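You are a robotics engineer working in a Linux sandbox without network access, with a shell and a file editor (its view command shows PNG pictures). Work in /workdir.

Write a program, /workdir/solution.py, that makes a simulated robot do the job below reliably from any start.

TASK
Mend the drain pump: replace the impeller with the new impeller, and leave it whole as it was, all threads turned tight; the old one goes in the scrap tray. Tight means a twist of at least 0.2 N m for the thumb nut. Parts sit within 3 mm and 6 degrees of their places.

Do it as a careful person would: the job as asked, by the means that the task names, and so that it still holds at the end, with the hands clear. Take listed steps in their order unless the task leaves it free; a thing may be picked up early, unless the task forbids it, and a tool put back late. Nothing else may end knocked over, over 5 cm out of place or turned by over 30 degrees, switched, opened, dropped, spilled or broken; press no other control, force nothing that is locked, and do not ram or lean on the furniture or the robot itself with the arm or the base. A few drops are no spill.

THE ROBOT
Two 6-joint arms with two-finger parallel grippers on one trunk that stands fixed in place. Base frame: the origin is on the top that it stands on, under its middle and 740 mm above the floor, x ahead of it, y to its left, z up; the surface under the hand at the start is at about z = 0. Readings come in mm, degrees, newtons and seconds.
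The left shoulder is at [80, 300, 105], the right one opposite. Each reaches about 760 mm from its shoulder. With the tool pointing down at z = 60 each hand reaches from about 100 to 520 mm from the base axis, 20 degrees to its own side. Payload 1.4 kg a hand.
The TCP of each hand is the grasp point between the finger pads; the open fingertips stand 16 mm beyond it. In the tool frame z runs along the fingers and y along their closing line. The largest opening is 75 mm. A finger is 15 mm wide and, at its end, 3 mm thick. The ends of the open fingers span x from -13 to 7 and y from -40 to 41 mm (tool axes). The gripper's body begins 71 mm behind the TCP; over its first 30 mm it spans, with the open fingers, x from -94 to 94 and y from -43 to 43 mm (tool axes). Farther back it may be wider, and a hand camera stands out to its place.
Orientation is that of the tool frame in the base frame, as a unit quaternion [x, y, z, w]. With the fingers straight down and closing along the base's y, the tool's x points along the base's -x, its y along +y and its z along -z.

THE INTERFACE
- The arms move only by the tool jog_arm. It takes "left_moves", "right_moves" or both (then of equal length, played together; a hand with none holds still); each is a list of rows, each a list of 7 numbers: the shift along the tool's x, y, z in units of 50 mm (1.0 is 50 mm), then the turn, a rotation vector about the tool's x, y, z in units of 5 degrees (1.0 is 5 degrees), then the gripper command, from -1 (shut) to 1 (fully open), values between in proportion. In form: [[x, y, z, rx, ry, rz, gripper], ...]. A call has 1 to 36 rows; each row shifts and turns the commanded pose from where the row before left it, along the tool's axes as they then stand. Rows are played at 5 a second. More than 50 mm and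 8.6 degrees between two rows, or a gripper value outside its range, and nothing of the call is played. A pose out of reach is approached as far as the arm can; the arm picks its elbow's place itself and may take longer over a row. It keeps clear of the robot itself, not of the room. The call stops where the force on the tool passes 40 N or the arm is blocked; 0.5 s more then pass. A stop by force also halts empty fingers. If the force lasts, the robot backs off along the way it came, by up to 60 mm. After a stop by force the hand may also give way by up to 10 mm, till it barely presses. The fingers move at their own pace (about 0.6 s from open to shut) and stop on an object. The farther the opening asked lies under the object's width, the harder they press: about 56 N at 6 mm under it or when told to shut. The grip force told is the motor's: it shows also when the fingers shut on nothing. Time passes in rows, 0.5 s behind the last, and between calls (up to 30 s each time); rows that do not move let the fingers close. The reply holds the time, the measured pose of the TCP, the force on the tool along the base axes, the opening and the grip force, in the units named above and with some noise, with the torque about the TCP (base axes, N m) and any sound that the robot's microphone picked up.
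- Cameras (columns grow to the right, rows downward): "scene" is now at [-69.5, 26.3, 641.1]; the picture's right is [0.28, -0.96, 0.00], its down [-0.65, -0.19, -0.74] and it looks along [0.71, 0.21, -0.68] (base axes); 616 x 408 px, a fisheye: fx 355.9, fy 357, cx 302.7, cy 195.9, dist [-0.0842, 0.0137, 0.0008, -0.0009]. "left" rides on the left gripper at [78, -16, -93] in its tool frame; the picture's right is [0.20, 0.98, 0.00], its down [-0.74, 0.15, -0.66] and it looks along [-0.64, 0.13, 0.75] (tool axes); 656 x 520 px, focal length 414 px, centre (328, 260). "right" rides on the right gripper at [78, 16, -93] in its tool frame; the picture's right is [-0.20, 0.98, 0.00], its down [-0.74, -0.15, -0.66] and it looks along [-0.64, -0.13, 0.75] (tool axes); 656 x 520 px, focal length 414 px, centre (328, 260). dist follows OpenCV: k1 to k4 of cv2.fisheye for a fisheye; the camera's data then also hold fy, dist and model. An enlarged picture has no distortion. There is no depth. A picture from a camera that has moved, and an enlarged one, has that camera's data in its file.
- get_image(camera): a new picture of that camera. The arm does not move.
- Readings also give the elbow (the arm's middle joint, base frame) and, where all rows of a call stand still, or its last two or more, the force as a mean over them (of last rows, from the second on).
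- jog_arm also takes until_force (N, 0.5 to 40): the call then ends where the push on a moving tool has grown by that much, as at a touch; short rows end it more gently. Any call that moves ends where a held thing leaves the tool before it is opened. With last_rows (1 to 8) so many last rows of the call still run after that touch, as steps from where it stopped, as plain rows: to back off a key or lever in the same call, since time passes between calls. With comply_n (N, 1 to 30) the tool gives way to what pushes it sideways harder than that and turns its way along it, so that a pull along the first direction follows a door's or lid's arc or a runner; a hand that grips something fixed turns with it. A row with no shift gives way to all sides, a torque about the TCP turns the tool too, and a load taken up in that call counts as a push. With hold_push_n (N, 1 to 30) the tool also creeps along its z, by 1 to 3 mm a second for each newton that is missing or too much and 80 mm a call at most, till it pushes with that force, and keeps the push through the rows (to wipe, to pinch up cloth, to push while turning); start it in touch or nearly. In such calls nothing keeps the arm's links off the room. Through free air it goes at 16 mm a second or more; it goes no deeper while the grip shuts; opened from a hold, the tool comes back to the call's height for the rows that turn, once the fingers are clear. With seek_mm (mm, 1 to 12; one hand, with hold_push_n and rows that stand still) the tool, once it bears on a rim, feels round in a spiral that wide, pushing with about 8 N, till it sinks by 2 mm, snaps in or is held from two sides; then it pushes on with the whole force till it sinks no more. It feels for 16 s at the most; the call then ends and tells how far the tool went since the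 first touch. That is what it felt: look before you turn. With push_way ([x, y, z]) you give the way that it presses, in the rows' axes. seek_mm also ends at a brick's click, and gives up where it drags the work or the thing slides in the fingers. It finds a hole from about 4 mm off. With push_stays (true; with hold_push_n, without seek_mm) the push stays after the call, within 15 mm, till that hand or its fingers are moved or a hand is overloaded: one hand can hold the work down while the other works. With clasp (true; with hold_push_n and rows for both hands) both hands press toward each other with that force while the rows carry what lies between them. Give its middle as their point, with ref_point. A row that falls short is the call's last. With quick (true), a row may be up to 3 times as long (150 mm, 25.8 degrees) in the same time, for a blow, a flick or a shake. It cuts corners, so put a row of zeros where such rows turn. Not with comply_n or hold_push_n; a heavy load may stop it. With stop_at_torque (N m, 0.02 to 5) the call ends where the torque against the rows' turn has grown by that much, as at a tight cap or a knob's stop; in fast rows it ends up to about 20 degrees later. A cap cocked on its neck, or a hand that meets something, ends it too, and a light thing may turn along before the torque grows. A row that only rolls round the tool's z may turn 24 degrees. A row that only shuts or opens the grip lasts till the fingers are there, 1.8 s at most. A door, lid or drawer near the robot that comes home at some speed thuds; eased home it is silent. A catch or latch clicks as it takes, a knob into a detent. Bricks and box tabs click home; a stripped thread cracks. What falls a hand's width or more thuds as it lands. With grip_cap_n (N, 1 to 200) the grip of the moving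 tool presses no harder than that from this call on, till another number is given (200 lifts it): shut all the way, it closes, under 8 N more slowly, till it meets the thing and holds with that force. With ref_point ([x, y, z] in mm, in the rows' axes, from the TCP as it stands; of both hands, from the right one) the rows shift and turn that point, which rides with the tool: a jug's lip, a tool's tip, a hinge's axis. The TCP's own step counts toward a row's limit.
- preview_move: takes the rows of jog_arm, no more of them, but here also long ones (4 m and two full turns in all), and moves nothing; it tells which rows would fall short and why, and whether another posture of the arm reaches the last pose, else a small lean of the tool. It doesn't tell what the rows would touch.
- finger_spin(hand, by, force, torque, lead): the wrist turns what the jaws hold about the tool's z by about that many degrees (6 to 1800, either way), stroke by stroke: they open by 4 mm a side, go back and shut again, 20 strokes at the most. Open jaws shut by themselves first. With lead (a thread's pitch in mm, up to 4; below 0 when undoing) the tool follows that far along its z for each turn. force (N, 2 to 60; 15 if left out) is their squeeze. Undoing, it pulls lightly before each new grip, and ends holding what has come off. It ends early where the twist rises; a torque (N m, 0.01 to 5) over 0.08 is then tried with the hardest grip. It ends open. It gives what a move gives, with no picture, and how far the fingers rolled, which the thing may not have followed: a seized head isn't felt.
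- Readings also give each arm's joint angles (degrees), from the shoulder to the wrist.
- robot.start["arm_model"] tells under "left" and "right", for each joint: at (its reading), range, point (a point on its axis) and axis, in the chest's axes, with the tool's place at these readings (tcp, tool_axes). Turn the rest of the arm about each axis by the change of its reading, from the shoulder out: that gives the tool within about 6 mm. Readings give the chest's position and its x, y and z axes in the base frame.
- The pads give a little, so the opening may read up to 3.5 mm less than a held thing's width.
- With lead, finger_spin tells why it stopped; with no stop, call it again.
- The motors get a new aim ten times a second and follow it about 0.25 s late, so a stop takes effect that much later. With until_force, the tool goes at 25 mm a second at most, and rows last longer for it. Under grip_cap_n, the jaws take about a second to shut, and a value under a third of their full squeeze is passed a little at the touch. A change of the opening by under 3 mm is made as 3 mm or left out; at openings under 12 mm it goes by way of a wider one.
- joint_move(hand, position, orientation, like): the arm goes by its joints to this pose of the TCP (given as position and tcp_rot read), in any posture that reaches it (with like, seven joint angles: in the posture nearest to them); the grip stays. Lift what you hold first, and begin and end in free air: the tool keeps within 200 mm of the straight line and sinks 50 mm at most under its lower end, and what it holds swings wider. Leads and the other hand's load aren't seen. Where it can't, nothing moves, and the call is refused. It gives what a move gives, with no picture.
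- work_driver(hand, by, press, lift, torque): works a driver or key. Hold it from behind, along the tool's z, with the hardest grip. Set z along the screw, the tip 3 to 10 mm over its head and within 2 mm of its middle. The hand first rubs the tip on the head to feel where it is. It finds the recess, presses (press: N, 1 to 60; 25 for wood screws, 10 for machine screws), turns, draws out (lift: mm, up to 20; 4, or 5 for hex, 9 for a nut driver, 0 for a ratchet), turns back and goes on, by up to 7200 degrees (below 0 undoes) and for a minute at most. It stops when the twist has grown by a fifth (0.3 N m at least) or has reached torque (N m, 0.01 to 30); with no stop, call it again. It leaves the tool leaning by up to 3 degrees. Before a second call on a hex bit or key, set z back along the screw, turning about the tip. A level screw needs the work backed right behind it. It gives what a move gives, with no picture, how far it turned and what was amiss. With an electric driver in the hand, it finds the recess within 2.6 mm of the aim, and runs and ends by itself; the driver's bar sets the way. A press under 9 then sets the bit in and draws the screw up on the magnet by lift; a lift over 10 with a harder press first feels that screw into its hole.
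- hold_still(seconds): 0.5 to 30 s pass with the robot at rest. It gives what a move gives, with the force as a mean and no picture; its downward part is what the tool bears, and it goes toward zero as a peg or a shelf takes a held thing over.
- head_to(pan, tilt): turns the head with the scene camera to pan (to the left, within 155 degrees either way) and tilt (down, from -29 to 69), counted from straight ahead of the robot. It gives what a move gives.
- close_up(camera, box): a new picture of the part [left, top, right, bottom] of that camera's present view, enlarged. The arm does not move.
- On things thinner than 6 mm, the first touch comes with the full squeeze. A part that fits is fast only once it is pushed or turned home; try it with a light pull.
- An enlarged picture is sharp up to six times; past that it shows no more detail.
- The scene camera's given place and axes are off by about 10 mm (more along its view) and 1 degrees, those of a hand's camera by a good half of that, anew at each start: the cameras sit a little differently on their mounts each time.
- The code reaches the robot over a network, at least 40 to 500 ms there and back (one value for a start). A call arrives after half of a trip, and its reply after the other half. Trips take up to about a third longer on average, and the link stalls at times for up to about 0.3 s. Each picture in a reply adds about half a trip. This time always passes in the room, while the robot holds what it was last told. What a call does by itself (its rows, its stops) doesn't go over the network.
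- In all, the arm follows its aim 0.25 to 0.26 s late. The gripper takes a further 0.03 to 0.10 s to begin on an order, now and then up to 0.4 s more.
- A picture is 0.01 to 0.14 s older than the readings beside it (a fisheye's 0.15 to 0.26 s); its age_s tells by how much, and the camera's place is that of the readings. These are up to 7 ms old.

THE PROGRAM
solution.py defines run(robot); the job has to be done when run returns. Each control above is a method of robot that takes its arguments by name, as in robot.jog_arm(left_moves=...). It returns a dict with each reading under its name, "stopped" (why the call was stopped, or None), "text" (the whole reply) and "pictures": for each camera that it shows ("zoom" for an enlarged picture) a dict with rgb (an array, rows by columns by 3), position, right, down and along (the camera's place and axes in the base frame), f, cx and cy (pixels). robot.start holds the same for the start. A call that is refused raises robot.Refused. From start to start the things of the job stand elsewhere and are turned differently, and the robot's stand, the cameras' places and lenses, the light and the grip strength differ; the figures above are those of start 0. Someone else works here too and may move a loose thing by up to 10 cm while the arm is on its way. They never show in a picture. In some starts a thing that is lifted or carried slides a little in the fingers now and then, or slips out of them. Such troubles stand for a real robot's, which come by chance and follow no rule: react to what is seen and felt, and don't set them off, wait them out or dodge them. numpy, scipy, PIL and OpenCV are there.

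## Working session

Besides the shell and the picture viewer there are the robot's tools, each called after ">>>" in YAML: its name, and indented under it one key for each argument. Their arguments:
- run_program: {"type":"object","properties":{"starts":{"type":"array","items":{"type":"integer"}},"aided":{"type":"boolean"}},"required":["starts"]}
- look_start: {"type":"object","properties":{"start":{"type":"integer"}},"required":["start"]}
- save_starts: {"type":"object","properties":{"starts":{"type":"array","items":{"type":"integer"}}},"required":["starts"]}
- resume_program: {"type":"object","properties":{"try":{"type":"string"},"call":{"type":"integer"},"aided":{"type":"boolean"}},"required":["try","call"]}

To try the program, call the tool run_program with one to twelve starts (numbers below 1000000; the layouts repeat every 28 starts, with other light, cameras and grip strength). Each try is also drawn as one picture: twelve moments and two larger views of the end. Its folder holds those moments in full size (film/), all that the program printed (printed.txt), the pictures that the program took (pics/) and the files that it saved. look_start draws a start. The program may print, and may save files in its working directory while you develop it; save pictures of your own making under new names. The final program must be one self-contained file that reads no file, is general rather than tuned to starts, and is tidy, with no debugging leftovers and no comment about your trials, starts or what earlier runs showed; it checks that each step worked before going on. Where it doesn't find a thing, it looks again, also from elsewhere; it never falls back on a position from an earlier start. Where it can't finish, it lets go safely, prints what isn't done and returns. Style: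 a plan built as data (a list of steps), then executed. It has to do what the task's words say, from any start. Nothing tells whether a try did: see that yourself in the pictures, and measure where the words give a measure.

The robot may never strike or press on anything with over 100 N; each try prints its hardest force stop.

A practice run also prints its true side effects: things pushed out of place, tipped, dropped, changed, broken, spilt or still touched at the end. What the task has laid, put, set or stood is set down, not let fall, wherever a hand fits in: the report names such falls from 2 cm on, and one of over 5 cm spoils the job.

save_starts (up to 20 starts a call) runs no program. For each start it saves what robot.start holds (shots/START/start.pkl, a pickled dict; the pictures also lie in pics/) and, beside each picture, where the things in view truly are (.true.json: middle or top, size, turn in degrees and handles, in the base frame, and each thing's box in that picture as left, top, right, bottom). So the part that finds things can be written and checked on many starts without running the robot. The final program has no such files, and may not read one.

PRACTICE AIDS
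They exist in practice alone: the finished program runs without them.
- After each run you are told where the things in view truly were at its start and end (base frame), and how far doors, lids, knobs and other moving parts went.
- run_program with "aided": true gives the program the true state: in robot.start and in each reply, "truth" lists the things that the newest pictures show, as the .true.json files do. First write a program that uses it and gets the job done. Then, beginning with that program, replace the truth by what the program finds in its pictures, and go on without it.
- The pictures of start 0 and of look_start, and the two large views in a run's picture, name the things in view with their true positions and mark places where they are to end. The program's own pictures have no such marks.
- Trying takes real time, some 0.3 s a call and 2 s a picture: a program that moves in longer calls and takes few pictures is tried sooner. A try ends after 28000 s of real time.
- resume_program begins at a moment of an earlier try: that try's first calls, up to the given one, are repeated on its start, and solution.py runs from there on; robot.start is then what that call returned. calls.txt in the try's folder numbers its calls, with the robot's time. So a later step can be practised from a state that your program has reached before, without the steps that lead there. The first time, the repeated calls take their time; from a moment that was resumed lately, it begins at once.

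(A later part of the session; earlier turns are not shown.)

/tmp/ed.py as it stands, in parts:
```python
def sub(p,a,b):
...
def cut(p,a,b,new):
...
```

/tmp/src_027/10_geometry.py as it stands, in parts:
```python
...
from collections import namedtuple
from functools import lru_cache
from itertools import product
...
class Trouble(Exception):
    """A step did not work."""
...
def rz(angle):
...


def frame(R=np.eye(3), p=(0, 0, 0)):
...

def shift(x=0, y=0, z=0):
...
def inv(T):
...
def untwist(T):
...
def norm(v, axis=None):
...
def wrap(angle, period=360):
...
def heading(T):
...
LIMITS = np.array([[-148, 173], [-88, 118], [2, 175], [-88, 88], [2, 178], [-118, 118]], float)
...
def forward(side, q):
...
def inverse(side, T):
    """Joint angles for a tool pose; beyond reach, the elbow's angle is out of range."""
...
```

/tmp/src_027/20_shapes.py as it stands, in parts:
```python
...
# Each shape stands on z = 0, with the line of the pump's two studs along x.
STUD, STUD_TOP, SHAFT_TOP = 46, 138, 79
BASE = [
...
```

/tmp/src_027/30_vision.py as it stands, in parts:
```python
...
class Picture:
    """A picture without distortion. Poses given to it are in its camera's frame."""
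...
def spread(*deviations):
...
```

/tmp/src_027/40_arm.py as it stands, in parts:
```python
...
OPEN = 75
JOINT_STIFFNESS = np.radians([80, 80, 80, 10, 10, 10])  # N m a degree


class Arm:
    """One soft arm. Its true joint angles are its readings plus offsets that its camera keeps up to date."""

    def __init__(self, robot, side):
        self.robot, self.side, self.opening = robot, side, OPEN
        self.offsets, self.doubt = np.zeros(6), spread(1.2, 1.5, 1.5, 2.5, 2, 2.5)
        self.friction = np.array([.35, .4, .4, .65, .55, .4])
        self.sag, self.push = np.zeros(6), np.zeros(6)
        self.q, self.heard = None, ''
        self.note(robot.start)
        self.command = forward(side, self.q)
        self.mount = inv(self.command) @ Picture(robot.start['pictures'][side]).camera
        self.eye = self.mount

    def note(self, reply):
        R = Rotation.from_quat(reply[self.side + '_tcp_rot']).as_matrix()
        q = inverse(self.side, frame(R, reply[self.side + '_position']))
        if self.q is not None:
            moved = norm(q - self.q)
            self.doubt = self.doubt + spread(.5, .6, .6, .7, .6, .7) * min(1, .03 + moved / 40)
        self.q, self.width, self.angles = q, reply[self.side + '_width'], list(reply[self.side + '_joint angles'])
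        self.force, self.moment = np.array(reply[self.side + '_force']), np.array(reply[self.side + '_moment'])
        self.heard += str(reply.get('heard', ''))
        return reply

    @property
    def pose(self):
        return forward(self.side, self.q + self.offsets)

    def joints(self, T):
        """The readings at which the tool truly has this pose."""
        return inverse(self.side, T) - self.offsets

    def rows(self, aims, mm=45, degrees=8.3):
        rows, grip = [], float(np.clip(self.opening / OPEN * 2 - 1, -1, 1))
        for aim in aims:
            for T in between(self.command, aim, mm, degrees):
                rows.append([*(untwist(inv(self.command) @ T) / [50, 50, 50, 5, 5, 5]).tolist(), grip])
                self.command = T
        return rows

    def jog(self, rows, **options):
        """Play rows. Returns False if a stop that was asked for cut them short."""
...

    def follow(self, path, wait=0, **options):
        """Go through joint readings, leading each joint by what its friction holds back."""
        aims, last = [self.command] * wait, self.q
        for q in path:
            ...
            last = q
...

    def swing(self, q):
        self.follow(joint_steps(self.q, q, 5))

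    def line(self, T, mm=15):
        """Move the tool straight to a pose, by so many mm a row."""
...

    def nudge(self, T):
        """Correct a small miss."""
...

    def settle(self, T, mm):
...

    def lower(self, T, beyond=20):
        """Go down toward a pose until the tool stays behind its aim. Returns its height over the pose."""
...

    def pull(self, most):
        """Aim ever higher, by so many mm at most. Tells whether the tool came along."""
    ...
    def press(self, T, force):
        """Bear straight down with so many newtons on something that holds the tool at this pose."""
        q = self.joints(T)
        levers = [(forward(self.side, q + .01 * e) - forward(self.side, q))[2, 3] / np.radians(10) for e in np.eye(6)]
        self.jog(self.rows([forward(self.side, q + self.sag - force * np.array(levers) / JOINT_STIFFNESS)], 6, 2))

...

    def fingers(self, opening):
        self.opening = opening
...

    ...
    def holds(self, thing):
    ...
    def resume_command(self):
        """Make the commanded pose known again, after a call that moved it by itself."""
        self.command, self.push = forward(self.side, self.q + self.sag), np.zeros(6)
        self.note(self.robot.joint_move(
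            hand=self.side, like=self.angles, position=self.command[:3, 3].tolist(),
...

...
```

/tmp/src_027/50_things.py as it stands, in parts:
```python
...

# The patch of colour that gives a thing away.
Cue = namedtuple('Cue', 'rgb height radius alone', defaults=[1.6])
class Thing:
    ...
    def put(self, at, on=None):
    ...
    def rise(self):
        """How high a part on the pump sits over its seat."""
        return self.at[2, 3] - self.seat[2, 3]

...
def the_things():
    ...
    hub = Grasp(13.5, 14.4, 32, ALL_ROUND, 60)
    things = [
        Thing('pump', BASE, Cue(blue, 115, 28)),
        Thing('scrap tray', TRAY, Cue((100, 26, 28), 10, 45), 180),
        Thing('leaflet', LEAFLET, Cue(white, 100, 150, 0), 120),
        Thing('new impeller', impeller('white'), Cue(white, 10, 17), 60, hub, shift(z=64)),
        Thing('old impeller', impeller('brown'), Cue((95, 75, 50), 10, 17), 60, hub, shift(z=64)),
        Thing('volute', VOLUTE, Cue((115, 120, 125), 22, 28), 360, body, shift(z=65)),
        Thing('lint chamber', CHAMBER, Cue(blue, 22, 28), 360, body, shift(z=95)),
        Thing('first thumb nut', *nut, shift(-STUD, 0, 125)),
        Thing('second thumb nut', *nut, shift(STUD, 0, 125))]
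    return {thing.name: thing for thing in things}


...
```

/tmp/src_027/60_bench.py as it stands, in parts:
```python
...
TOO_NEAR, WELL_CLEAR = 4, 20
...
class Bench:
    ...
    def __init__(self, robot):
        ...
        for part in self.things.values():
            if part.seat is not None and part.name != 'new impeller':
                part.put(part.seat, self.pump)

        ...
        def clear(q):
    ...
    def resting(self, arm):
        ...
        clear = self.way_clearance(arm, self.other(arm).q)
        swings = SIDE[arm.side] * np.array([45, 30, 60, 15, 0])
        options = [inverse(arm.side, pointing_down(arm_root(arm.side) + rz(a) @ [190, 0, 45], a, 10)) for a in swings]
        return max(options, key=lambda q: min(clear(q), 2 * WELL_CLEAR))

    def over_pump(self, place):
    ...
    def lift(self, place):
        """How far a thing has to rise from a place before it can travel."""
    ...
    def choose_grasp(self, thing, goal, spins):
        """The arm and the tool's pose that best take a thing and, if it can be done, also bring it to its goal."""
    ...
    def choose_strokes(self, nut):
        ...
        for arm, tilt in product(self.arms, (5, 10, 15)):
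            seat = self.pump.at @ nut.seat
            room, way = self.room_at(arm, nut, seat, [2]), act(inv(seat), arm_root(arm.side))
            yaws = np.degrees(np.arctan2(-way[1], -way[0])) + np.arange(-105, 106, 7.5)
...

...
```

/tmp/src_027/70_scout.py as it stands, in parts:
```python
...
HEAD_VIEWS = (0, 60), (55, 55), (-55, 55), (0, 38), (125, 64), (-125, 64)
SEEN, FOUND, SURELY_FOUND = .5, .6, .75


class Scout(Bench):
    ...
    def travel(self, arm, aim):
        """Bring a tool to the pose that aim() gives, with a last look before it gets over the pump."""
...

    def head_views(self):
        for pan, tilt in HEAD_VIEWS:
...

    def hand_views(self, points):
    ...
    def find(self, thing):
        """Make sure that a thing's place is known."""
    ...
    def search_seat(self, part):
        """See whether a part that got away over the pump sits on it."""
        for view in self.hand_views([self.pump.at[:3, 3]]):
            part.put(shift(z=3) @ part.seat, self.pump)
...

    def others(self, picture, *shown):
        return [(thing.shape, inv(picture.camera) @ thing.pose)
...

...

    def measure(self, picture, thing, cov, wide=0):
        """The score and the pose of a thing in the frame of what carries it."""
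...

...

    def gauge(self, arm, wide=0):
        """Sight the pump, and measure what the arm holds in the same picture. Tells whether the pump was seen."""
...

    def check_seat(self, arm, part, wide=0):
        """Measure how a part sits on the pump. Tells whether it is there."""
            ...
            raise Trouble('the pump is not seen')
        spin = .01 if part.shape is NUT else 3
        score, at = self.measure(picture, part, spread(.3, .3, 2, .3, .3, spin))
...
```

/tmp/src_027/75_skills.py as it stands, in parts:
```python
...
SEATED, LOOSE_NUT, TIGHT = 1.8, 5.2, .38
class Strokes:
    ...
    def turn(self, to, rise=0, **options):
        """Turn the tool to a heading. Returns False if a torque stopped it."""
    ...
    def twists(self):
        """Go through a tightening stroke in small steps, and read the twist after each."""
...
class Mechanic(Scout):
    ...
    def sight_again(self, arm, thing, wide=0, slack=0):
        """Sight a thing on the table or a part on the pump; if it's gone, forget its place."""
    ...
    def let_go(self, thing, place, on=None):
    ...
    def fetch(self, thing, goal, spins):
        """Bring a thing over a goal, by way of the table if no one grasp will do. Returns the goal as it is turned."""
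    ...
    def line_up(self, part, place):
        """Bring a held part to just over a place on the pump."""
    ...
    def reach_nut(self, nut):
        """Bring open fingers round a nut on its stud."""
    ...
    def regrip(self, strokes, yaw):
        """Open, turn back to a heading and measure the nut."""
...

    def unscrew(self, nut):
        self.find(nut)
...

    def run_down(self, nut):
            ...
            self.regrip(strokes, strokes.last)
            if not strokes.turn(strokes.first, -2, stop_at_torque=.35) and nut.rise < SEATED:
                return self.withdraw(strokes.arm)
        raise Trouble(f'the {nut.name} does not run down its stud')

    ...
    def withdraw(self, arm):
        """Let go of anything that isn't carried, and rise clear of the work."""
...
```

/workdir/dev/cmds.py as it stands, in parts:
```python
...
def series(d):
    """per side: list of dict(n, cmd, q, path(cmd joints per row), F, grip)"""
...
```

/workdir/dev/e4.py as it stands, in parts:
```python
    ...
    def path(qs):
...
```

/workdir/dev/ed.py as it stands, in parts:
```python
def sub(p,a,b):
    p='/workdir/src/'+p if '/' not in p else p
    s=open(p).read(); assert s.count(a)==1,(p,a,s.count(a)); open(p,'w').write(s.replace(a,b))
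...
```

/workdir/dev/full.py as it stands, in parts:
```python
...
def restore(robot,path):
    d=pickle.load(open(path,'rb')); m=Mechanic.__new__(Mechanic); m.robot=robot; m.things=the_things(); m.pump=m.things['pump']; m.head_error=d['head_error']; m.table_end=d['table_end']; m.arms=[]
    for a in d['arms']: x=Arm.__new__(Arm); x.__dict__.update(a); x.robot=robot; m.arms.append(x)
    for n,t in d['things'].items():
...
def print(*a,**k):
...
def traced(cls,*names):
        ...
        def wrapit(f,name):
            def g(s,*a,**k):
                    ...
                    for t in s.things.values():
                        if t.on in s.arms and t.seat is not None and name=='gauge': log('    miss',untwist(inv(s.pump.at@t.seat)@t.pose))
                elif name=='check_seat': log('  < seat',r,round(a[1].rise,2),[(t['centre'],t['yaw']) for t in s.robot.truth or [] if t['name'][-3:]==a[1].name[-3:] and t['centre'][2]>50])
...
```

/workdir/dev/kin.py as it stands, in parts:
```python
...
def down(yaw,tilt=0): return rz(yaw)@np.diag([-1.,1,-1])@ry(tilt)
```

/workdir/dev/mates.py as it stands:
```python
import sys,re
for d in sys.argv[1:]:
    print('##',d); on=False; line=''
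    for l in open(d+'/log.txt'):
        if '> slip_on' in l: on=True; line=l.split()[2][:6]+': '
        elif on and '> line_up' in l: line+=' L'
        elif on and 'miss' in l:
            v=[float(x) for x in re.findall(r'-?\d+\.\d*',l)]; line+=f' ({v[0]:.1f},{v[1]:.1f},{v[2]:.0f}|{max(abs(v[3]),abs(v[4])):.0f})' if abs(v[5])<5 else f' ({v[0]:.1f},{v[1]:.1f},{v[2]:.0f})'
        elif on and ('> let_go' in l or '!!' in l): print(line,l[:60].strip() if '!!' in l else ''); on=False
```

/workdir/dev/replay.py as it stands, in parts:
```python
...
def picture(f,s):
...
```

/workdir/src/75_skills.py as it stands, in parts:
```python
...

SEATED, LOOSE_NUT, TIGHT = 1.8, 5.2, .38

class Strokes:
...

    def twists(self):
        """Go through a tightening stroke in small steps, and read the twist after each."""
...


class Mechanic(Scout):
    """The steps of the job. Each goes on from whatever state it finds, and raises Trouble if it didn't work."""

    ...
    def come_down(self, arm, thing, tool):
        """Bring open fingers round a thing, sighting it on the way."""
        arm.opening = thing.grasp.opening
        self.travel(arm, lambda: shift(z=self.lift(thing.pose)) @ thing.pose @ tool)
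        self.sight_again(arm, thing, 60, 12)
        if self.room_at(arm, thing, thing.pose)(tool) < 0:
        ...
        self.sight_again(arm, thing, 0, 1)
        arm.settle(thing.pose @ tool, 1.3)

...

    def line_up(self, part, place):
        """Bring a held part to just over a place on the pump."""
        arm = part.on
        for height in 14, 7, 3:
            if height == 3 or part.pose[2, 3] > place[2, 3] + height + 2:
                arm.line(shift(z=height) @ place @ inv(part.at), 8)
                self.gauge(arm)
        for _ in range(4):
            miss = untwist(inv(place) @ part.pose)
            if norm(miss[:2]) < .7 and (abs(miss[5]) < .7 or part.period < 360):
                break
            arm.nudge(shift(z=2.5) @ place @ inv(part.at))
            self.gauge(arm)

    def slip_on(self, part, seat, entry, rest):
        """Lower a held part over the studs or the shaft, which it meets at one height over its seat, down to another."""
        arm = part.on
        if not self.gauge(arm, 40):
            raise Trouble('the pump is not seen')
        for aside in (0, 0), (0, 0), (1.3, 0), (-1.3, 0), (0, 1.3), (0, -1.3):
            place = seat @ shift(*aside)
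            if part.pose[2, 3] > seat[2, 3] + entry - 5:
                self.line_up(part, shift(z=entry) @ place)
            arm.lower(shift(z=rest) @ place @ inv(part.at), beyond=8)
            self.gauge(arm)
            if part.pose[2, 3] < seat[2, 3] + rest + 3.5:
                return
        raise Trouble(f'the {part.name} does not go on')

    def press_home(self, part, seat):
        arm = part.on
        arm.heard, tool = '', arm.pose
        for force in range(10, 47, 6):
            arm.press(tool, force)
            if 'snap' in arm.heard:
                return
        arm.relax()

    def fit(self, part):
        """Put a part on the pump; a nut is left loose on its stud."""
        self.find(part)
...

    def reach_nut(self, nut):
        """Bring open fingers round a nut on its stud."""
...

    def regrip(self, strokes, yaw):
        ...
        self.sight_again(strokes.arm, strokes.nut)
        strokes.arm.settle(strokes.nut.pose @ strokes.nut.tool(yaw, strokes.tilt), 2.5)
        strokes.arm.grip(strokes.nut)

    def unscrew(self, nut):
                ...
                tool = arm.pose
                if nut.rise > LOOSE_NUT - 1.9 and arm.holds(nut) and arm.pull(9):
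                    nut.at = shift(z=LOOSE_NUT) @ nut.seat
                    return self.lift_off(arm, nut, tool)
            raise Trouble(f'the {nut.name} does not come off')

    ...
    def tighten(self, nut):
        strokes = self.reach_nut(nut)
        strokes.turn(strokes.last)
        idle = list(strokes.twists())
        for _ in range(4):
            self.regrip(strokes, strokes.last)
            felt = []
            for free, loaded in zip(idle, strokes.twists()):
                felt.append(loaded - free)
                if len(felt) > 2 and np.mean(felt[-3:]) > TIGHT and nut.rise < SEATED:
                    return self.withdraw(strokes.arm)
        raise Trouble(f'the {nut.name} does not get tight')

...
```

```bash
cd /workdir && PYTHONPATH=dev python - <<'E'
from ed import *
f='40_arm.py'
cut(f,"JOINT_STIFFNESS =","    @property\n    def pose",'''STIFFNESS = np.radians([80, 80, 80, 10, 10, 10])  # N m a degree
FRICTION = np.array([.3, .6, .55, .6, .5, .4])  # how far a joint stays behind its aim
PLAY = np.array([.13, 0, 0, .03, .07, .03])  # how far a link stays behind its motor


class Arm:
    """One soft arm. Its true joint angles are its readings plus offsets that its camera keeps up to date."""

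    def __init__(self, robot, side):
        self.robot, self.side, self.opening = robot, side, OPEN
        self.offsets, self.doubt = np.zeros(6), spread(1.2, 1.5, 1.5, 2.5, 2, 2.5)
        self.q, self.play, self.heard = None, np.zeros(6), ''
        self.note(robot.start)
        self.command = forward(side, self.q)
        self.mount = inv(self.command) @ Picture(robot.start['pictures'][side]).camera
        self.eye = self.mount

    def note(self, reply):
        R = Rotation.from_quat(reply[self.side + '_tcp_rot']).as_matrix()
        q = inverse(self.side, frame(R, reply[self.side + '_position']))
        if self.q is not None:
            play = np.clip(self.play + q - self.q, -PLAY, PLAY)
            self.offsets, self.play = self.offsets + self.play - play, play
            self.doubt = self.doubt + spread(.5, .6, .6, .7, .6, .7) * min(1, .03 + norm(q - self.q) / 40)
        self.q, self.width, self.angles = q, reply[self.side + '_width'], list(reply[self.side + '_joint angles'])
        self.moment = np.array(reply[self.side + '_moment'])
        self.heard += str(reply.get('heard', ''))
        return reply

''')
sub(f,'''    def rows(self, aims''','''    def slopes(self):
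        """How the tool shifts and turns, along the base's axes, with each joint."""
        R, T = self.pose[:3, :3], self.pose
        steps = [untwist(inv(T) @ forward(self.side, self.q + self.offsets + .01 * e)) / .01 for e in np.eye(6)]
        return np.array([np.r_[R @ step[:3], R @ step[3:]] for step in steps]).T

    def rows(self, aims''')
cut(f,"    def follow(self","    def swing(",'''    def aim(self, q):
        return forward(self.side, np.clip(q, LIMITS[:, 0] + .3, LIMITS[:, 1] - .3))

    def follow(self, path, wait=0, **options):
        """Go through joint readings, leading each joint by what its friction holds back."""
        aims = [self.aim(q + FRICTION * np.clip((q - last) / .35, -1, 1)) for last, q in zip([self.q, *path], path)]
        sizes = (60, 25) if options.get('quick') else ()
        return self.jog(self.rows([self.command] * wait + aims, *sizes), **options)

''')
cut(f,"    def nudge(self","    def lower(",'''    def nudge(self, T, mm):
        """Bring the tool's place and heading near a pose. Friction holds the joints that are not needed."""
        used, lead = [0, 1, 3, 5], np.zeros(6)
        for _ in range(4):
            miss = np.r_[(T - self.pose)[:3, 3], wrap(heading(T) - heading(self.pose))]
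            if norm(miss * [1, 1, .4, .7]) < mm:
                break
            step = np.zeros(6)
            step[used] = np.linalg.solve(self.slopes()[[0, 1, 2, 5]][:, used], miss)
            way = np.sign(step) * (abs(step) > np.array([.11, .3, 1, .13, 1, .8]) * mm)
            lead = np.where(way == np.sign(lead), lead + way * .15, .7 * way * FRICTION)
            self.jog(self.rows([self.aim(self.q + step + lead)]))

    def raised(self, T, mm):
        """The readings for a pose, raised by the shoulder alone, from which the tool sinks back without straying."""
        return self.joints(T) + np.eye(6)[1] * mm / self.slopes()[2, 1]

''')
cut(f,"        q = self.joints(T)\n        levers","    def fingers(",'''        torques = -force * np.degrees(self.slopes()[2]) / 1000
        self.jog(self.rows([self.aim(self.joints(T) + torques / STIFFNESS)], 6, 2))

    def relax(self):
        """Stop pressing on whatever the tool touches."""
        self.jog(self.rows([self.aim(self.q)]))

''')
sub(f,"        self.command, self.push = forward(self.side, self.q + self.sag), np.zeros(6)\n","        self.command = self.aim(self.q)\n")

f='50_things.py'
sub(f,'''# The patch of colour''','''# Where a part belongs on the pump, how far over that place it meets its stud or shaft,
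# how far over it it stays when let go, and whether it has to be pressed home.
Seat = namedtuple('Seat', 'pose meets stays pressed')

# The patch of colour''')
sub(f,"self.at[2, 3] - self.seat[2, 3]","self.at[2, 3] - self.seat.pose[2, 3]")
sub(f,"    things = [\n","    shaft = Seat(shift(z=64), 15, 0, True)\n    things = [\n")
sub(f,"Cue(white, 10, 17), 60, hub, shift(z=64))","Cue(white, 10, 17), 60, hub, shaft)")
sub(f,"10, 17), 60, hub, shift(z=64))","10, 17), 60, hub, shaft)")
sub(f,"body, shift(z=65))","body, Seat(shift(z=65), 73, 0, False))")
sub(f,"body, shift(z=95))","body, Seat(shift(z=95), 43, 0, False))")
sub(f,"*nut, shift(-STUD, 0, 125))","*nut, Seat(shift(-STUD, 0, 125), 13, 5.5, False))")
sub(f,"*nut, shift(STUD, 0, 125))","*nut, Seat(shift(STUD, 0, 125), 13, 5.5, False))")
sub('20_shapes.py',"STUD, STUD_TOP, SHAFT_TOP = 46, 138, 79","STUD, STUD_TOP = 46, 138")

f='60_bench.py'
sub(f,"            if part.seat is not None and part.name != 'new impeller':\n                part.put(part.seat, self.pump)","            if part.seat and part.name != 'new impeller':\n                part.put(part.seat.pose, self.pump)")
sub(f,"[45, 30, 60, 15, 0]","[30, 45, 15, 60, 0]")
sub(f,"min(clear(q), 2 * WELL_CLEAR))\n","min(clear(q), 1.5 * WELL_CLEAR))\n")
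sub(f,"seat = self.pump.at @ nut.seat\n","seat = self.pump.at @ nut.seat.pose\n")

f='70_scout.py'
sub(f,'''    def head_views(self''','''    def hover(self, arm, thing, tool):
        """Bring open fingers over a thing."""
        arm.opening = thing.grasp.opening
        self.travel(arm, lambda: shift(z=self.lift(thing.pose)) @ thing.pose @ tool)

    def head_views(self''')
cut(f,'        for view in self.hand_views([self.pump.at[:3, 3]]):',"    def others(",'''        part.put(shift(z=part.seat.stays / 2) @ part.seat.pose, self.pump)
        there = False
        try:
            arm, tool = self.choose_grasp(part, part.pose, ())
            self.hover(arm, part, tool)
            there = self.check_seat(arm, part, 50)
        finally:
            if not there:
                part.put(None)

''')
cut(f,"    def measure(self","    def gauge(",'''    def measure(self, picture, thing, cov, loose_cov, turns=(0,)):
        """The score and the pose of a thing in the frame of what carries it. It may have shifted by loose_cov."""
        others, expected = self.others(picture, thing), inv(picture.camera) @ thing.pose
        edges_at = partial(picture.edges, thing.shape, others=others)
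        fit = picture.fit(edges_at, expected, cov)
        if fit.score < SURELY_FOUND:
            shifted = picture.fit(edges_at, expected, loose_cov, 40, turns=turns)
            fit = shifted if shifted.score > fit.score + .1 else fit
        return fit.score, inv(thing.on.pose) @ picture.camera @ fit.pose

    def check_grip(self, thing, picture):
        """Measure how a held thing sits in the fingers, where it may have slid."""
        score, at = self.measure(picture, thing, spread(2, 2, 2, 1, 1, 1), spread(4, 4, 4, 6, 6, 3))
        if score < SEEN or not thing.on.holds(thing):
            raise Trouble(f'the {thing.name} is not in the fingers as it should be')
        thing.at = at

''')
s=open('/workdir/src/'+f).read(); i=s.index("        spin = .01 if part.shape")
s=s[:i]+'''        score, at = self.measure(picture, part, spread(.8, .8, 2, .3, .3, 3), spread(1, 1, 6, 1, 1, 4), (-20, 0, 20))
        if score > SEEN:
            seat, rise = part.seat, at[2, 3] - part.seat.pose[2, 3]
            rise = max(rise, 0) if seat.stays or rise > SEATED else 0
            part.at = shift(z=rise) @ seat.pose @ frame(rz(heading(at) if part.period < 360 else 0))
        return score > SEEN
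'''
s=s.replace("SEEN, FOUND, SURELY_FOUND = .5, .6, .75\n","SEEN, FOUND, SURELY_FOUND = .5, .6, .75\nSEATED = 2.5\n")
open('/workdir/src/'+f,'w').write(s)
sub('10_geometry.py',"import lru_cache","import lru_cache, partial")

f='75_skills.py'
sub(f,"SEATED, LOOSE_NUT, TIGHT = 1.8, 5.2, .38","TIGHT = .38  # N m; the task's measure, with a margin for what the motors can feel")
sub(f,'''        arm.opening = thing.grasp.opening
        self.travel(arm, lambda: shift(z=self.lift(thing.pose)) @ thing.pose @ tool)
''','''        self.hover(arm, thing, tool)
''')
sub(f,"arm.settle(thing.pose @ tool, 1.3)","arm.nudge(thing.pose @ tool, 1.2)")
cut(f,"    def line_up(self","    def reach_nut(",'''    def line_up(self, part, place):
        """Bring a held part to a place on the pump, the last bit straight down."""
        arm = part.on
        for height in 14, 5:
            if height == 5 or part.pose[2, 3] > place[2, 3] + height + 4:
                arm.line(shift(z=height) @ place @ inv(part.at), 8)
                self.gauge(arm)
        for _ in range(4):
            before = arm.q
            arm.nudge(forward(arm.side, arm.raised(place @ inv(part.at), 5) + arm.offsets), .5)
            if arm.q is before:
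                break
            self.gauge(arm)
        arm.follow([arm.raised(arm.pose, place[2, 3] - part.pose[2, 3] - 3)])

    def slip_on(self, part, seat):
        """Lower a held part over the studs or the shaft."""
        arm, meets, stays = part.on, part.seat.meets, part.seat.stays
        if not self.gauge(arm, 40):
            raise Trouble('the pump is not seen')
        error = np.zeros(3)
        for aside in (0, 0), (0, 0), (0, 0), (1.3, 0), (-1.3, 0), (0, 1.3), (0, -1.3):
            place = shift(*error) @ seat @ shift(*aside)
            self.line_up(part, place @ shift(z=meets))
            arm.lower(place @ shift(z=stays) @ inv(part.at), beyond=8)
            self.gauge(arm)
            rise = part.pose[2, 3] - seat[2, 3]
            if rise < stays + 4:
                return
            if abs(rise - meets) < 5:
                # It stands on the rim, whose height is known: so far is the camera's distance off.
                ray = (part.pose - arm.pose @ arm.eye)[:3, 3]
                error = ray * (rise - meets) / ray[2] * [.7, .7, 1]
        raise Trouble(f'the {part.name} does not go on')

    def press_home(self, part):
        arm, tool = part.on, part.on.pose
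        for force in range(10, 53, 6):
            if 'snap' not in arm.heard:
                arm.press(tool, force)
        if 'snap' not in arm.heard:
            raise Trouble(f'the {part.name} does not snap home')

    def fit(self, part):
        """Put a part on the pump; a nut is left loose on its stud."""
        def is_on():
            return part.on is self.pump and part.rise < part.seat.stays + SEATED

        self.find(part)
        if not is_on():
            seat = self.fetch(part, self.pump.at @ part.seat.pose, range(0, 360, part.period))
            arm, arm.heard = part.on, ''
            self.slip_on(part, seat)
            if part.seat.pressed:
                self.press_home(part)
            self.let_go(part, seat @ shift(z=part.seat.stays), self.pump)
            self.sight_again(arm, part)
            if not is_on():
                raise Trouble(f'the {part.name} sits too high')

''')
sub(f,"strokes.arm.settle(strokes.nut.pose @ strokes.nut.tool(yaw, strokes.tilt), 2.5)","strokes.arm.nudge(strokes.nut.pose @ strokes.nut.tool(yaw, strokes.tilt), 2)")
sub(f,'''                if nut.rise > LOOSE_NUT - 1.9 and arm.holds(nut) and arm.pull(9):
                    nut.at = shift(z=LOOSE_NUT) @ nut.seat
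''','''                if nut.rise > nut.seat.stays - 2.2 and arm.holds(nut) and arm.pull(9):
''')
cut(f,"    def twists(self","class Mechanic",'''    def twists(self, start, end):
        """Tighten from one heading to another in small steps, and read the twist after each."""
        for yaw in np.arange(start - 7.5, end, -7.5):
            self.turn(yaw)
            yield self.arm.moment[2]


''')
cut(f,"        strokes.turn(strokes.last)\n        idle","        raise Trouble(f'the {nut.name} does not get tight')",'''        strokes.turn(strokes.last)
        idle = np.median(list(strokes.twists(strokes.last, strokes.last - 40)))
        for _ in range(4):
            self.regrip(strokes, strokes.last)
            felt = []
            for twist_felt in strokes.twists(strokes.last, strokes.first):
                felt.append(twist_felt - idle)
                if len(felt) > 2 and np.mean(felt[-3:]) > TIGHT and nut.rise < SEATED:
                    return self.withdraw(strokes.arm)
''')
sub('/workdir/dev/full.py',"inv(s.pump.at@t.seat)","inv(s.pump.at@t.seat.pose)")
E
sed -n 1,125p src/40_arm.py
```

```text
# --------------------------------------------------------------------- arms

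OPEN = 75
STIFFNESS = np.radians([80, 80, 80, 10, 10, 10])  # N m a degree
FRICTION = np.array([.3, .6, .55, .6, .5, .4])  # how far a joint stays behind its aim
PLAY = np.array([.13, 0, 0, .03, .07, .03])  # how far a link stays behind its motor


class Arm:
    """One soft arm. Its true joint angles are its readings plus offsets that its camera keeps up to date."""

    def __init__(self, robot, side):
        self.robot, self.side, self.opening = robot, side, OPEN
        self.offsets, self.doubt = np.zeros(6), spread(1.2, 1.5, 1.5, 2.5, 2, 2.5)
        self.q, self.play, self.heard = None, np.zeros(6), ''
        self.note(robot.start)
        self.command = forward(side, self.q)
        self.mount = inv(self.command) @ Picture(robot.start['pictures'][side]).camera
        self.eye = self.mount

    def note(self, reply):
        R = Rotation.from_quat(reply[self.side + '_tcp_rot']).as_matrix()
        q = inverse(self.side, frame(R, reply[self.side + '_position']))
        if self.q is not None:
            play = np.clip(self.play + q - self.q, -PLAY, PLAY)
            self.offsets, self.play = self.offsets + self.play - play, play
            self.doubt = self.doubt + spread(.5, .6, .6, .7, .6, .7) * min(1, .03 + norm(q - self.q) / 40)
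        self.q, self.width, self.angles = q, reply[self.side + '_width'], list(reply[self.side + '_joint angles'])
        self.moment = np.array(reply[self.side + '_moment'])
        self.heard += str(reply.get('heard', ''))
        return reply

    @property
    def pose(self):
        return forward(self.side, self.q + self.offsets)

    def joints(self, T):
        """The readings at which the tool truly has this pose."""
        return inverse(self.side, T) - self.offsets

    def slopes(self):
        """How the tool shifts and turns, along the base's axes, with each joint."""
        R, T = self.pose[:3, :3], self.pose
        steps = [untwist(inv(T) @ forward(self.side, self.q + self.offsets + .01 * e)) / .01 for e in np.eye(6)]
        return np.array([np.r_[R @ step[:3], R @ step[3:]] for step in steps]).T

    def rows(self, aims, mm=45, degrees=8.3):
        rows, grip = [], float(np.clip(self.opening / OPEN * 2 - 1, -1, 1))
        for aim in aims:
            for T in between(self.command, aim, mm, degrees):
                rows.append([*(untwist(inv(self.command) @ T) / [50, 50, 50, 5, 5, 5]).tolist(), grip])
                self.command = T
        return rows

    def jog(self, rows, **options):
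        """Play rows. Returns False if a stop that was asked for cut them short."""
        for i in range(0, len(rows), 36):
            reply = self.note(self.robot.jog_arm(**{self.side + '_moves': rows[i:i + 36]}, **options))
            if reply['stopped'] or 'out of reach' in reply['text']:
                self.resume_command()
                if 'stop_at_torque' in options and reply['stopped']:
                    return False
                raise Trouble(f"the {self.side} arm was stopped ({reply['stopped'] or 'out of reach'})")
        return True

    def aim(self, q):
        return forward(self.side, np.clip(q, LIMITS[:, 0] + .3, LIMITS[:, 1] - .3))

    def follow(self, path, wait=0, **options):
        """Go through joint readings, leading each joint by what its friction holds back."""
        aims = [self.aim(q + FRICTION * np.clip((q - last) / .35, -1, 1)) for last, q in zip([self.q, *path], path)]
        sizes = (60, 25) if options.get('quick') else ()
        return self.jog(self.rows([self.command] * wait + aims, *sizes), **options)

    def swing(self, q):
        self.follow(joint_steps(self.q, q, 5))

    def line(self, T, mm=15):
        """Move the tool straight to a pose, by so many mm a row."""
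        self.follow([self.joints(P) for P in between(self.pose, T, mm)])

    def nudge(self, T, mm):
        """Bring the tool's place and heading near a pose. Friction holds the joints that are not needed."""
        used, lead = [0, 1, 3, 5], np.zeros(6)
        for _ in range(4):
            miss = np.r_[(T - self.pose)[:3, 3], wrap(heading(T) - heading(self.pose))]
            if norm(miss * [1, 1, .4, .7]) < mm:
                break
            step = np.zeros(6)
            step[used] = np.linalg.solve(self.slopes()[[0, 1, 2, 5]][:, used], miss)
            way = np.sign(step) * (abs(step) > np.array([.11, .3, 1, .13, 1, .8]) * mm)
            lead = np.where(way == np.sign(lead), lead + way * .15, .7 * way * FRICTION)
            self.jog(self.rows([self.aim(self.q + step + lead)]))

    def raised(self, T, mm):
        """The readings for a pose, raised by the shoulder alone, from which the tool sinks back without straying."""
        return self.joints(T) + np.eye(6)[1] * mm / self.slopes()[2, 1]

    def lower(self, T, beyond=20):
        """Go down toward a pose until the tool stays behind its aim. Returns its height over the pose."""
        aim, lags = self.pose[2, 3] - T[2, 3], [3]
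        while aim > -beyond and lags[-1] < np.median(lags) + 4:
            aim -= 10 if aim > 16 and len(lags) > 3 else 4
            self.follow([self.joints(shift(z=aim) @ T)])
            lags.append(self.pose[2, 3] - T[2, 3] - aim)
        return self.pose[2, 3] - T[2, 3]

    def pull(self, most):
        """Aim ever higher, by so many mm at most. Tells whether the tool came along."""
        start = self.pose
        for aim in range(9, most + 1, 5):
            self.follow([self.joints(shift(z=aim) @ start)])
            if self.pose[2, 3] - start[2, 3] > aim / 3:
                return True
        self.relax()
        return False

    def press(self, T, force):
        """Bear straight down with so many newtons on something that holds the tool at this pose."""
        torques = -force * np.degrees(self.slopes()[2]) / 1000
        self.jog(self.rows([self.aim(self.joints(T) + torques / STIFFNESS)], 6, 2))

    def relax(self):
        """Stop pressing on whatever the tool touches."""
        self.jog(self.rows([self.aim(self.q)]))
```

```bash
cd /workdir && PYTHONPATH=dev python - <<'E'
from ed import *
f='40_arm.py'
cut(f,"    def nudge(self","    def raised(",'''    def miss(self, T):
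        """How far the tool's place and heading are from a pose, by parts and in all."""
        miss = np.r_[(T - self.pose)[:3, 3], wrap(heading(T) - heading(self.pose))]
        return miss, norm(miss * [1, 1, .4, .7])

    def nudge(self, T, mm):
        """Correct a small miss to within so many mm. Friction holds the joints that are not needed."""
        used, lead = [0, 1, 3, 5], np.zeros(6)
        for _ in range(4):
            miss, far = self.miss(T)
            if far < mm:
                break
            step = np.zeros(6)
            step[used] = np.linalg.solve(self.slopes()[[0, 1, 2, 5]][:, used], miss)
            way = np.sign(step) * (abs(step) > np.array([.11, .3, 1, .13, 1, .8]) * mm)
            lead = np.where(way == np.sign(lead), lead + way * .15, .7 * way * FRICTION)
            self.jog(self.rows([self.aim(self.q + step + lead)]))

''')
sub(f,'''        """The readings for a pose, raised by the shoulder alone, from which the tool sinks back without straying."""
        return self.joints(T) + np.eye(6)[1] * mm / self.slopes()[2, 1]
''','''        """A pose, raised by the shoulder alone; along that way the tool does not stray."""
        return forward(self.side, inverse(self.side, T) + np.eye(6)[1] * mm / self.slopes()[2, 1])
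''')
f='75_skills.py'
cut(f,"        for _ in range(4):\n            before = arm.q","    def slip_on(",'''        for _ in range(4):
            over = arm.raised(place @ inv(part.at), 5)
            if arm.miss(over)[1] < .7:
                break
            arm.nudge(over, .45)
            self.gauge(arm)
        arm.line(arm.raised(arm.pose, place[2, 3] - part.pose[2, 3] - 3))

''')
sub(f,"            self.line_up(part, place @ shift(z=meets))\n","            if part.pose[2, 3] > seat[2, 3] + meets - 5:\n                self.line_up(part, place @ shift(z=meets))\n")
sub(f,"if rise < stays + 4:","if rise - error[2] < stays + NEARLY_HOME:")
sub(f,"part.rise < part.seat.stays + SEATED","part.rise < part.seat.stays + NEARLY_HOME")
sub(f,'''stop_at_torque=.35) and nut.rise < SEATED:
                return self.withdraw(strokes.arm)''','''stop_at_torque=.35) and nut.rise < HOME:
                return self.leave_nut(strokes)''')
sub(f,'''and nut.rise < SEATED:
                    return self.withdraw(strokes.arm)''','''and nut.rise < HOME:
                    return self.leave_nut(strokes)''')
sub(f,'''    def unscrew(self''','''    def leave_nut(self, strokes):
        strokes.nut.put(strokes.nut.seat.pose, self.pump)
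        self.withdraw(strokes.arm)

    def unscrew(self''')
f='70_scout.py'
sub(f,"SEATED = 2.5\n","HOME, NEARLY_HOME = 2.5, 3.8\n")
sub(f,"rise > SEATED else 0","rise > HOME else 0")
# harness: tolerate old state files
sub('/workdir/dev/full.py',"x.__dict__.update(a); x.robot=robot; m.arms.append(x)","x.play=np.zeros(6); x.__dict__.update(a); x.robot=robot; m.arms.append(x)")
E
cat > /tmp/a.py <<'E'
import sys; sys.path.insert(0,'/workdir/dev'); from cmds import *
for d in sys.argv[1:]:
    S=series(d); print(d)
    for s in S:
        print(' ',s,' '.join(f"{(x['T']-p['T'])[2,3]:.1f}" if p['who']=='pull' else f"| {(x['T']-p['T'])[2,3]:.1f}" for p,x in zip(S[s],S[s][1:]) if x['who']=='pull'))
E
python /tmp/a.py runs/027_start*; ./mk.sh
```

```text
runs/027_start0
  left | 0.2 | 0.5 | 0.2 | 6.2 | 0.0 | 0.0 | -0.1 | -0.1 | 7.3 | 7.1 | 4.7 | 2.6 5.5 | 5.1 | 4.6 | 5.2 | 5.8
  right | 0.5 9.0
runs/027_start1
  left | 0.3 | 0.2 | 0.3 | 0.2 | 7.6 | 3.9 | 4.7 | 6.0 | 4.0 | 5.3 | 3.8
  right | 0.8 | 1.1 | 1.0 | 0.4 | 0.9 | 9.4 | 0.9 0.4 0.3 0.0 0.7 30.6 | 6.6
runs/027_start3
  left | 0.7 | 0.8 | 0.4 | 0.6 | 8.1 | 0.2 | 0.6 | 0.8 | 1.0 | 0.7 | 0.6 | 8.2 | 5.5 | 6.5 | 6.2 | 7.2 | 7.8 | 8.2
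  right | 0.5 0.6 0.4 17.4 | 7.2
```

>>> run_program:
  starts: [2,4,9,16]
  aided: true

```text
start 2: the program ran to its end; ended at 891 s after 625 calls; force stops 0; side effects: none; picture: runs/030_start2/film.png
truly, at the start (base frame, mm): pump volute middle [200.0, 44.0, 80.0], turned -90.0 degrees; lint chamber middle [200.0, 57.0, 112.0], turned -90.0 degrees; thumb nut middle [200.0, 96.0, 132.0], turned -90.0 degrees; thumb nut middle [200.0, 4.0, 132.0], turned -90.0 degrees; scrap top [141.0, -164.0, 4.0], turned -149.0 degrees; pump leaflet middle [477.0, -18.0, 133.0], turned -90.0 degrees; scrap tray middle [141.0, -164.0, 11.0], turned -149.0 degrees
truly, at the end (base frame, mm): seal ring middle [200.0, 50.0, 63.0], turned -90.0 degrees; pump volute middle [199.0, 44.0, 80.0], turned -90.0 degrees; lint chamber middle [200.0, 57.0, 112.0], turned -90.0 degrees; new impeller middle [200.0, 50.0, 76.0], turned 145.0 degrees; thumb nut middle [200.0, 96.0, 138.0], turned -56.0 degrees; thumb nut middle [229.0, 192.0, 8.0], turned 24.0 degrees; impeller middle [142.0, -164.0, 16.0], turned -159.0 degrees; scrap top [141.0, -164.0, 4.0], turned -149.0 degrees; scrap tray middle [141.0, -164.0, 11.0], turned -149.0 degrees
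fit new impeller: the new impeller is not in the fingers as it should be
run down first thumb nut: the left arm was stopped (out of reach)
run down first thumb nut: the left arm was stopped (out of reach)
run down first thumb nut: the left arm was stopped (out of reach)
run down first thumb nut: the left arm was stopped (out of reach)
run down first thumb nut: the left arm was stopped (out of reach)
Not done: run down first thumb nut; run down second thumb nut; tighten second thumb nut; tighten first thumb nut

start 4: the program ran to its end; ended at 470 s after 303 calls; force stops 0; side effects: none; picture: runs/030_start4/film.png
truly, at the start (base frame, mm): seal ring middle [250.0, 0.0, 62.0], turned -90.0 degrees; pump volute middle [250.0, -6.0, 80.0], turned -90.0 degrees; lint chamber middle [250.0, 7.0, 112.0], turned -90.0 degrees; new impeller middle [96.0, -176.0, 12.0], turned -144.0 degrees; thumb nut middle [250.0, 46.0, 132.0], turned -90.0 degrees; thumb nut middle [250.0, -46.0, 132.0], turned -90.0 degrees; scrap top [277.0, -218.0, 4.0], turned -66.0 degrees; scrap tray middle [277.0, -218.0, 11.0], turned -66.0 degrees; pump leaflet middle [553.0, -126.0, 133.0], turned -84.0 degrees
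truly, at the end (base frame, mm): seal ring middle [251.0, 0.0, 63.0], turned -90.0 degrees; pump volute middle [365.0, -386.0, 15.0], turned 179.0 degrees; lint chamber middle [241.0, 204.0, 17.0], turned 30.0 degrees; new impeller middle [96.0, -176.0, 12.0], turned -144.0 degrees; thumb nut middle [125.0, -24.0, 8.0], turned -53.0 degrees; thumb nut middle [126.0, 39.0, 8.0], turned 30.0 degrees; impeller middle [275.0, -220.0, 16.0], turned -166.0 degrees; scrap top [277.0, -218.0, 4.0], turned -66.0 degrees; scrap tray middle [277.0, -218.0, 11.0], turned -66.0 degrees; pump leaflet middle [553.0, -126.0, 133.0], turned -84.0 degrees
fit new impeller: no hand can get at the new impeller
fit new impeller: no hand can get at the new impeller
fit new impeller: no hand can get at the new impeller
fit new impeller: no hand can get at the new impeller
fit new impeller: no hand can get at the new impeller
Not done: fit new impeller; fit volute; fit lint chamber; run down first thumb nut; run down second thumb nut; tighten second thumb nut; tighten first thumb nut

start 9: the program ran to its end; ended at 597 s after 417 calls; force stops 0; side effects: none; picture: runs/030_start9/film.png
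truly, at the start (base frame, mm): pump volute middle [100.0, -94.0, 80.0], turned 90.0 degrees; lint chamber middle [100.0, -107.0, 112.0], turned 90.0 degrees; new impeller middle [-12.0, -121.0, 12.0], turned 108.0 degrees; thumb nut middle [100.0, -146.0, 132.0], turned 90.0 degrees; thumb nut middle [100.0, -54.0, 132.0], turned 90.0 degrees; scrap top [253.0, 97.0, 4.0], turned -14.0 degrees; scrap tray middle [253.0, 97.0, 11.0], turned -14.0 degrees
truly, at the end (base frame, mm): seal ring middle [101.0, -100.0, 63.0], turned 90.0 degrees; pump volute middle [268.0, -333.0, 15.0], turned -36.0 degrees; lint chamber middle [356.0, -118.0, 17.0], turned 29.0 degrees; new impeller middle [100.0, -100.0, 76.0], turned -150.0 degrees; thumb nut middle [232.0, -103.0, 8.0], turned 150.0 degrees; thumb nut middle [237.0, -182.0, 8.0], turned 111.0 degrees; impeller middle [255.0, 98.0, 16.0], turned 106.0 degrees; scrap top [253.0, 97.0, 4.0], turned -14.0 degrees; scrap tray middle [253.0, 97.0, 11.0], turned -14.0 degrees
fit new impeller: the right arm was stopped (out of reach)
fit volute: the volute is not in the fingers as it should be
fit volute: the volute is not in the fingers as it should be
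fit volute: the volute is not in the fingers as it should be
fit volute: the volute is not in the fingers as it should be
fit volute: the volute is not in the fingers as it should be
Not done: fit volute; fit lint chamber; run down first thumb nut; run down second thumb nut; tighten second thumb nut; tighten first thumb nut

start 16: the program ran to its end; ended at 626 s after 434 calls; force stops 0; side effects: dp volute is still touched; picture: runs/030_start16/film.png
truly, at the start (base frame, mm): pump volute middle [200.0, -156.0, 80.0], turned -90.0 degrees; lint chamber middle [200.0, -143.0, 112.0], turned -90.0 degrees; new impeller middle [250.0, -290.0, 12.0], turned -11.0 degrees; thumb nut middle [200.0, -104.0, 132.0], turned -90.0 degrees; thumb nut middle [200.0, -196.0, 132.0], turned -90.0 degrees; scrap tray middle [185.0, -436.0, 11.0], turned -75.0 degrees; pump leaflet middle [436.0, -43.0, 133.0], turned -98.0 degrees
truly, at the end (base frame, mm): seal ring middle [201.0, -150.0, 63.0], turned -90.0 degrees; pump volute middle [257.0, -299.0, 75.0], turned 144.0 degrees; lint chamber middle [372.0, -377.0, 17.0], turned 177.0 degrees; new impeller middle [200.0, -150.0, 76.0], turned 30.0 degrees; thumb nut middle [198.0, 3.0, 8.0], turned -72.0 degrees; thumb nut middle [120.0, -26.0, 8.0], turned 24.0 degrees; impeller middle [180.0, -438.0, 16.0], turned 103.0 degrees; scrap top [185.0, -437.0, 4.0], turned -75.0 degrees; scrap tray middle [185.0, -437.0, 11.0], turned -75.0 degrees; pump leaflet middle [436.0, -39.0, 133.0], turned -98.0 degrees
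scrap old impeller, scrap tray: the old impeller does not come down as it should
scrap old impeller, scrap tray: the old impeller does not come down as it should
scrap old impeller, scrap tray: the old impeller does not come down as it should
fit volute: the volute is not in the fingers as it should be
fit volute: the volute is not in the fingers as it should be
fit volute: the volute is not in the fingers as it should be
fit volute: the volute is not in the fingers as it should be
fit volute: the volute is not in the fingers as it should be
clear hands: the volute is not in the fingers as it should be
clear hands: the volute is not in the fingers as it should be
clear hands: the volute is not in the fingers as it should be
clear hands: the volute is not in the fingers as it should be
clear hands: the volute is not in the fingers as it should be
Not done: fit volute; fit lint chamber; run down first thumb nut; run down second thumb nut; tighten second thumb nut; tighten first thumb nut
```

```bash
cd /workdir; python dev/mates.py runs/030_*; grep -n -B12 -m1 "out of reach" runs/030_start2/log.txt | cut -c1-420; echo; grep -n -B8 -m1 "out of reach" runs/030_start9/log.txt | cut -c1-420
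```

```text
## runs/030_start16
new:  (4.7,-0.4,88|1) L (1.3,-1.3,31|1) (-0.5,-0.2,22|0) (1.8,-2.1,20|1) (0.7,-1.2,20|1) (0.8,-0.6,2|0) 
volute:  !! fit volute: the volute is not in the fingers as it should
volute:  !! fit volute: the volute is not in the fingers as it should
volute:  !! fit volute: the volute is not in the fingers as it should
## runs/030_start2
new:  (2.8,-1.5,84) L (-1.3,-1.9,26) (-0.6,1.4,18) (0.4,-2.0,19) (0.3,0.7,19) (0.3,-0.2,20) (-0.9,-0.4,1) 
volute:  (-0.2,-1.4,82|1) L (1.7,-0.6,76|0) (-1.4,-0.8,78|1) (-0.4,-0.7,-0|0) 
lint:  (-4.4,-3.9,49|1) L (-0.6,-1.7,44|1) (-1.0,-0.3,47|0) (-0.7,-0.8,0|0) 
first:  (-2.5,-1.3,23) L (1.1,-0.9,16) (-1.9,-0.4,18) (-1.0,-2.0,16) (-1.0,-1.6,18) (-0.6,-0.6,17) (-0.8,-0.7,7) 
## runs/030_start4
## runs/030_start9
new:  (6.1,-1.2,90) L (-1.8,0.1,28) (-2.6,0.8,18) (0.6,-0.2,21) (0.2,-0.0,1) 
volute:  !! fit volute: the volute is not in the fingers as it should
volute:  !! fit volute: the volute is not in the fingers as it should
volute:  !! fit volute: the volute is not in the fingers as it should
volute:  !! fit volute: the volute is not in the fingers as it should
volute:  !! fit volute: the volute is not in the fingers as it should
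1173-  > check_seat left first thumb nut 
1174-#560 get_image {'camera': 'left'}
1175-   fit 560.1 sight score 0.83 n 557 moved [ 0.5   0.31  0.96  0.1  -0.2   0.04] sd [0.16 0.1  0.3  0.07 0.12 0.1 ] 0.5s
1176-   fit 560.2 measure score 0.84 n 137 moved [-0.43 -0.79 -0.08  0.02  0.   -0.  ] sd [0.45 0.31 0.41 0.29 0.28 3.  ] 0.1s
1177-  < seat True 6.32 [([200.0, 96.0, 138.0], -102.0)]
1178-#561 t800.2 jog_ar l n4 [198.8, 93.8, 152.8] F [2.2, -2.4, 0.3] [-0.02, 0.03, -0.03] w 42.4 0.0 {'quick': True}
1179-  > check_seat left first thumb nut 
1180-#562 get_image {'camera': 'left'}
1181-   fit 562.1 sight score 0.84 n 559 moved [ 0.31  0.    0.04 -0.01 -0.06  0.03] sd [0.15 0.09 0.27 0.06 0.1  0.09] 0.5s
1182-   fit 562.2 measure score 0.84 n 134 moved [-0.49 -0.8   0.03  0.03 -0.01 -0.  ] sd [0.45 0.31 0.41 0.29 0.28 3.  ] 0.1s
1183-  < seat True 6.35 [([200.0, 96.0, 138.0], -102.0)]
1184-#563 t802.0 jog_ar l n1 [200.2, 93.3, 153.2] F [1.8, -1.4, -0.4] [0.07, 0.03, -0.01] w 24.4 50.7 
1185:#564 t803.7 jog_ar l n14 [204.0, 91.6, 152.7] F [-4.6, -1.7, 0.2] [-0.29, 0.01, 0.14] w 24.4 49.7 {'quick': True, 'stop_at_torque': 0.35} left hand out of reach, approached as far as the arm can: row 6 (row 6: joint 4, 6 at its end (1 is at the shoulder); short by 13.0 mm and 24.0 degrees)

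639-   offsets [array([-0.09,  0.81, -0.15,  2.67,  0.27,  1.44]), array([ 5.67, -1.26, -0.06, -0.22,  3.36,  7.74])]
640-   TRUTH [('pump volute', [270.0, -326.0, 15.0], -29.0, 0), ('lint chamber', [356.0, -118.0, 17.0], 29.0, 0), ('new impeller', [-12.0, -121.0, 12.0], 108.0, 0), ('thumb nut', [232.0, -103.0, 8.0], 150.0, 0), ('thumb nut', [237.0, -182.0, 8.0], 111.0, 0), ('impeller', [255.0, 98.0, 16.0], 106.0, 0), ('scrap tray', [253.0, 97.0, 11.0], -14.0, 0)]
641-==== STEP 11 fit new impeller at call 328 t470.1 wall 751
642-  > choose_grasp new impeller  
643-  < choose_grasp ['right', (array([ 6., -5., 32.]), -40)]
644-  > come_down right new impeller 
645-#329 t475.7 jog_ar l n16 [226.4, 394.0, 150.5] F [1.4, -0.5, -2.7] [0.04, -0.09, -0.1] w 32.0 0.1 
646-#330 t483.7 jog_ar r n31 [-63.3, -134.3, 279.2] F [-3.9, -1.4, 2.3] [-0.13, -0.06, -0.09] w 32.4 0.1 
647:#331 t486.1 jog_ar r n9 [-23.1, -122.8, 89.9] F [-1.0, 1.2, 2.7] [0.05, 0.02, 0.06] w 32.4 0.1  right hand out of reach, approached as far as the arm can: row 9 (row 9: the arm would meet the robot's body; short by 7.0 mm and 2.0 degrees)
```

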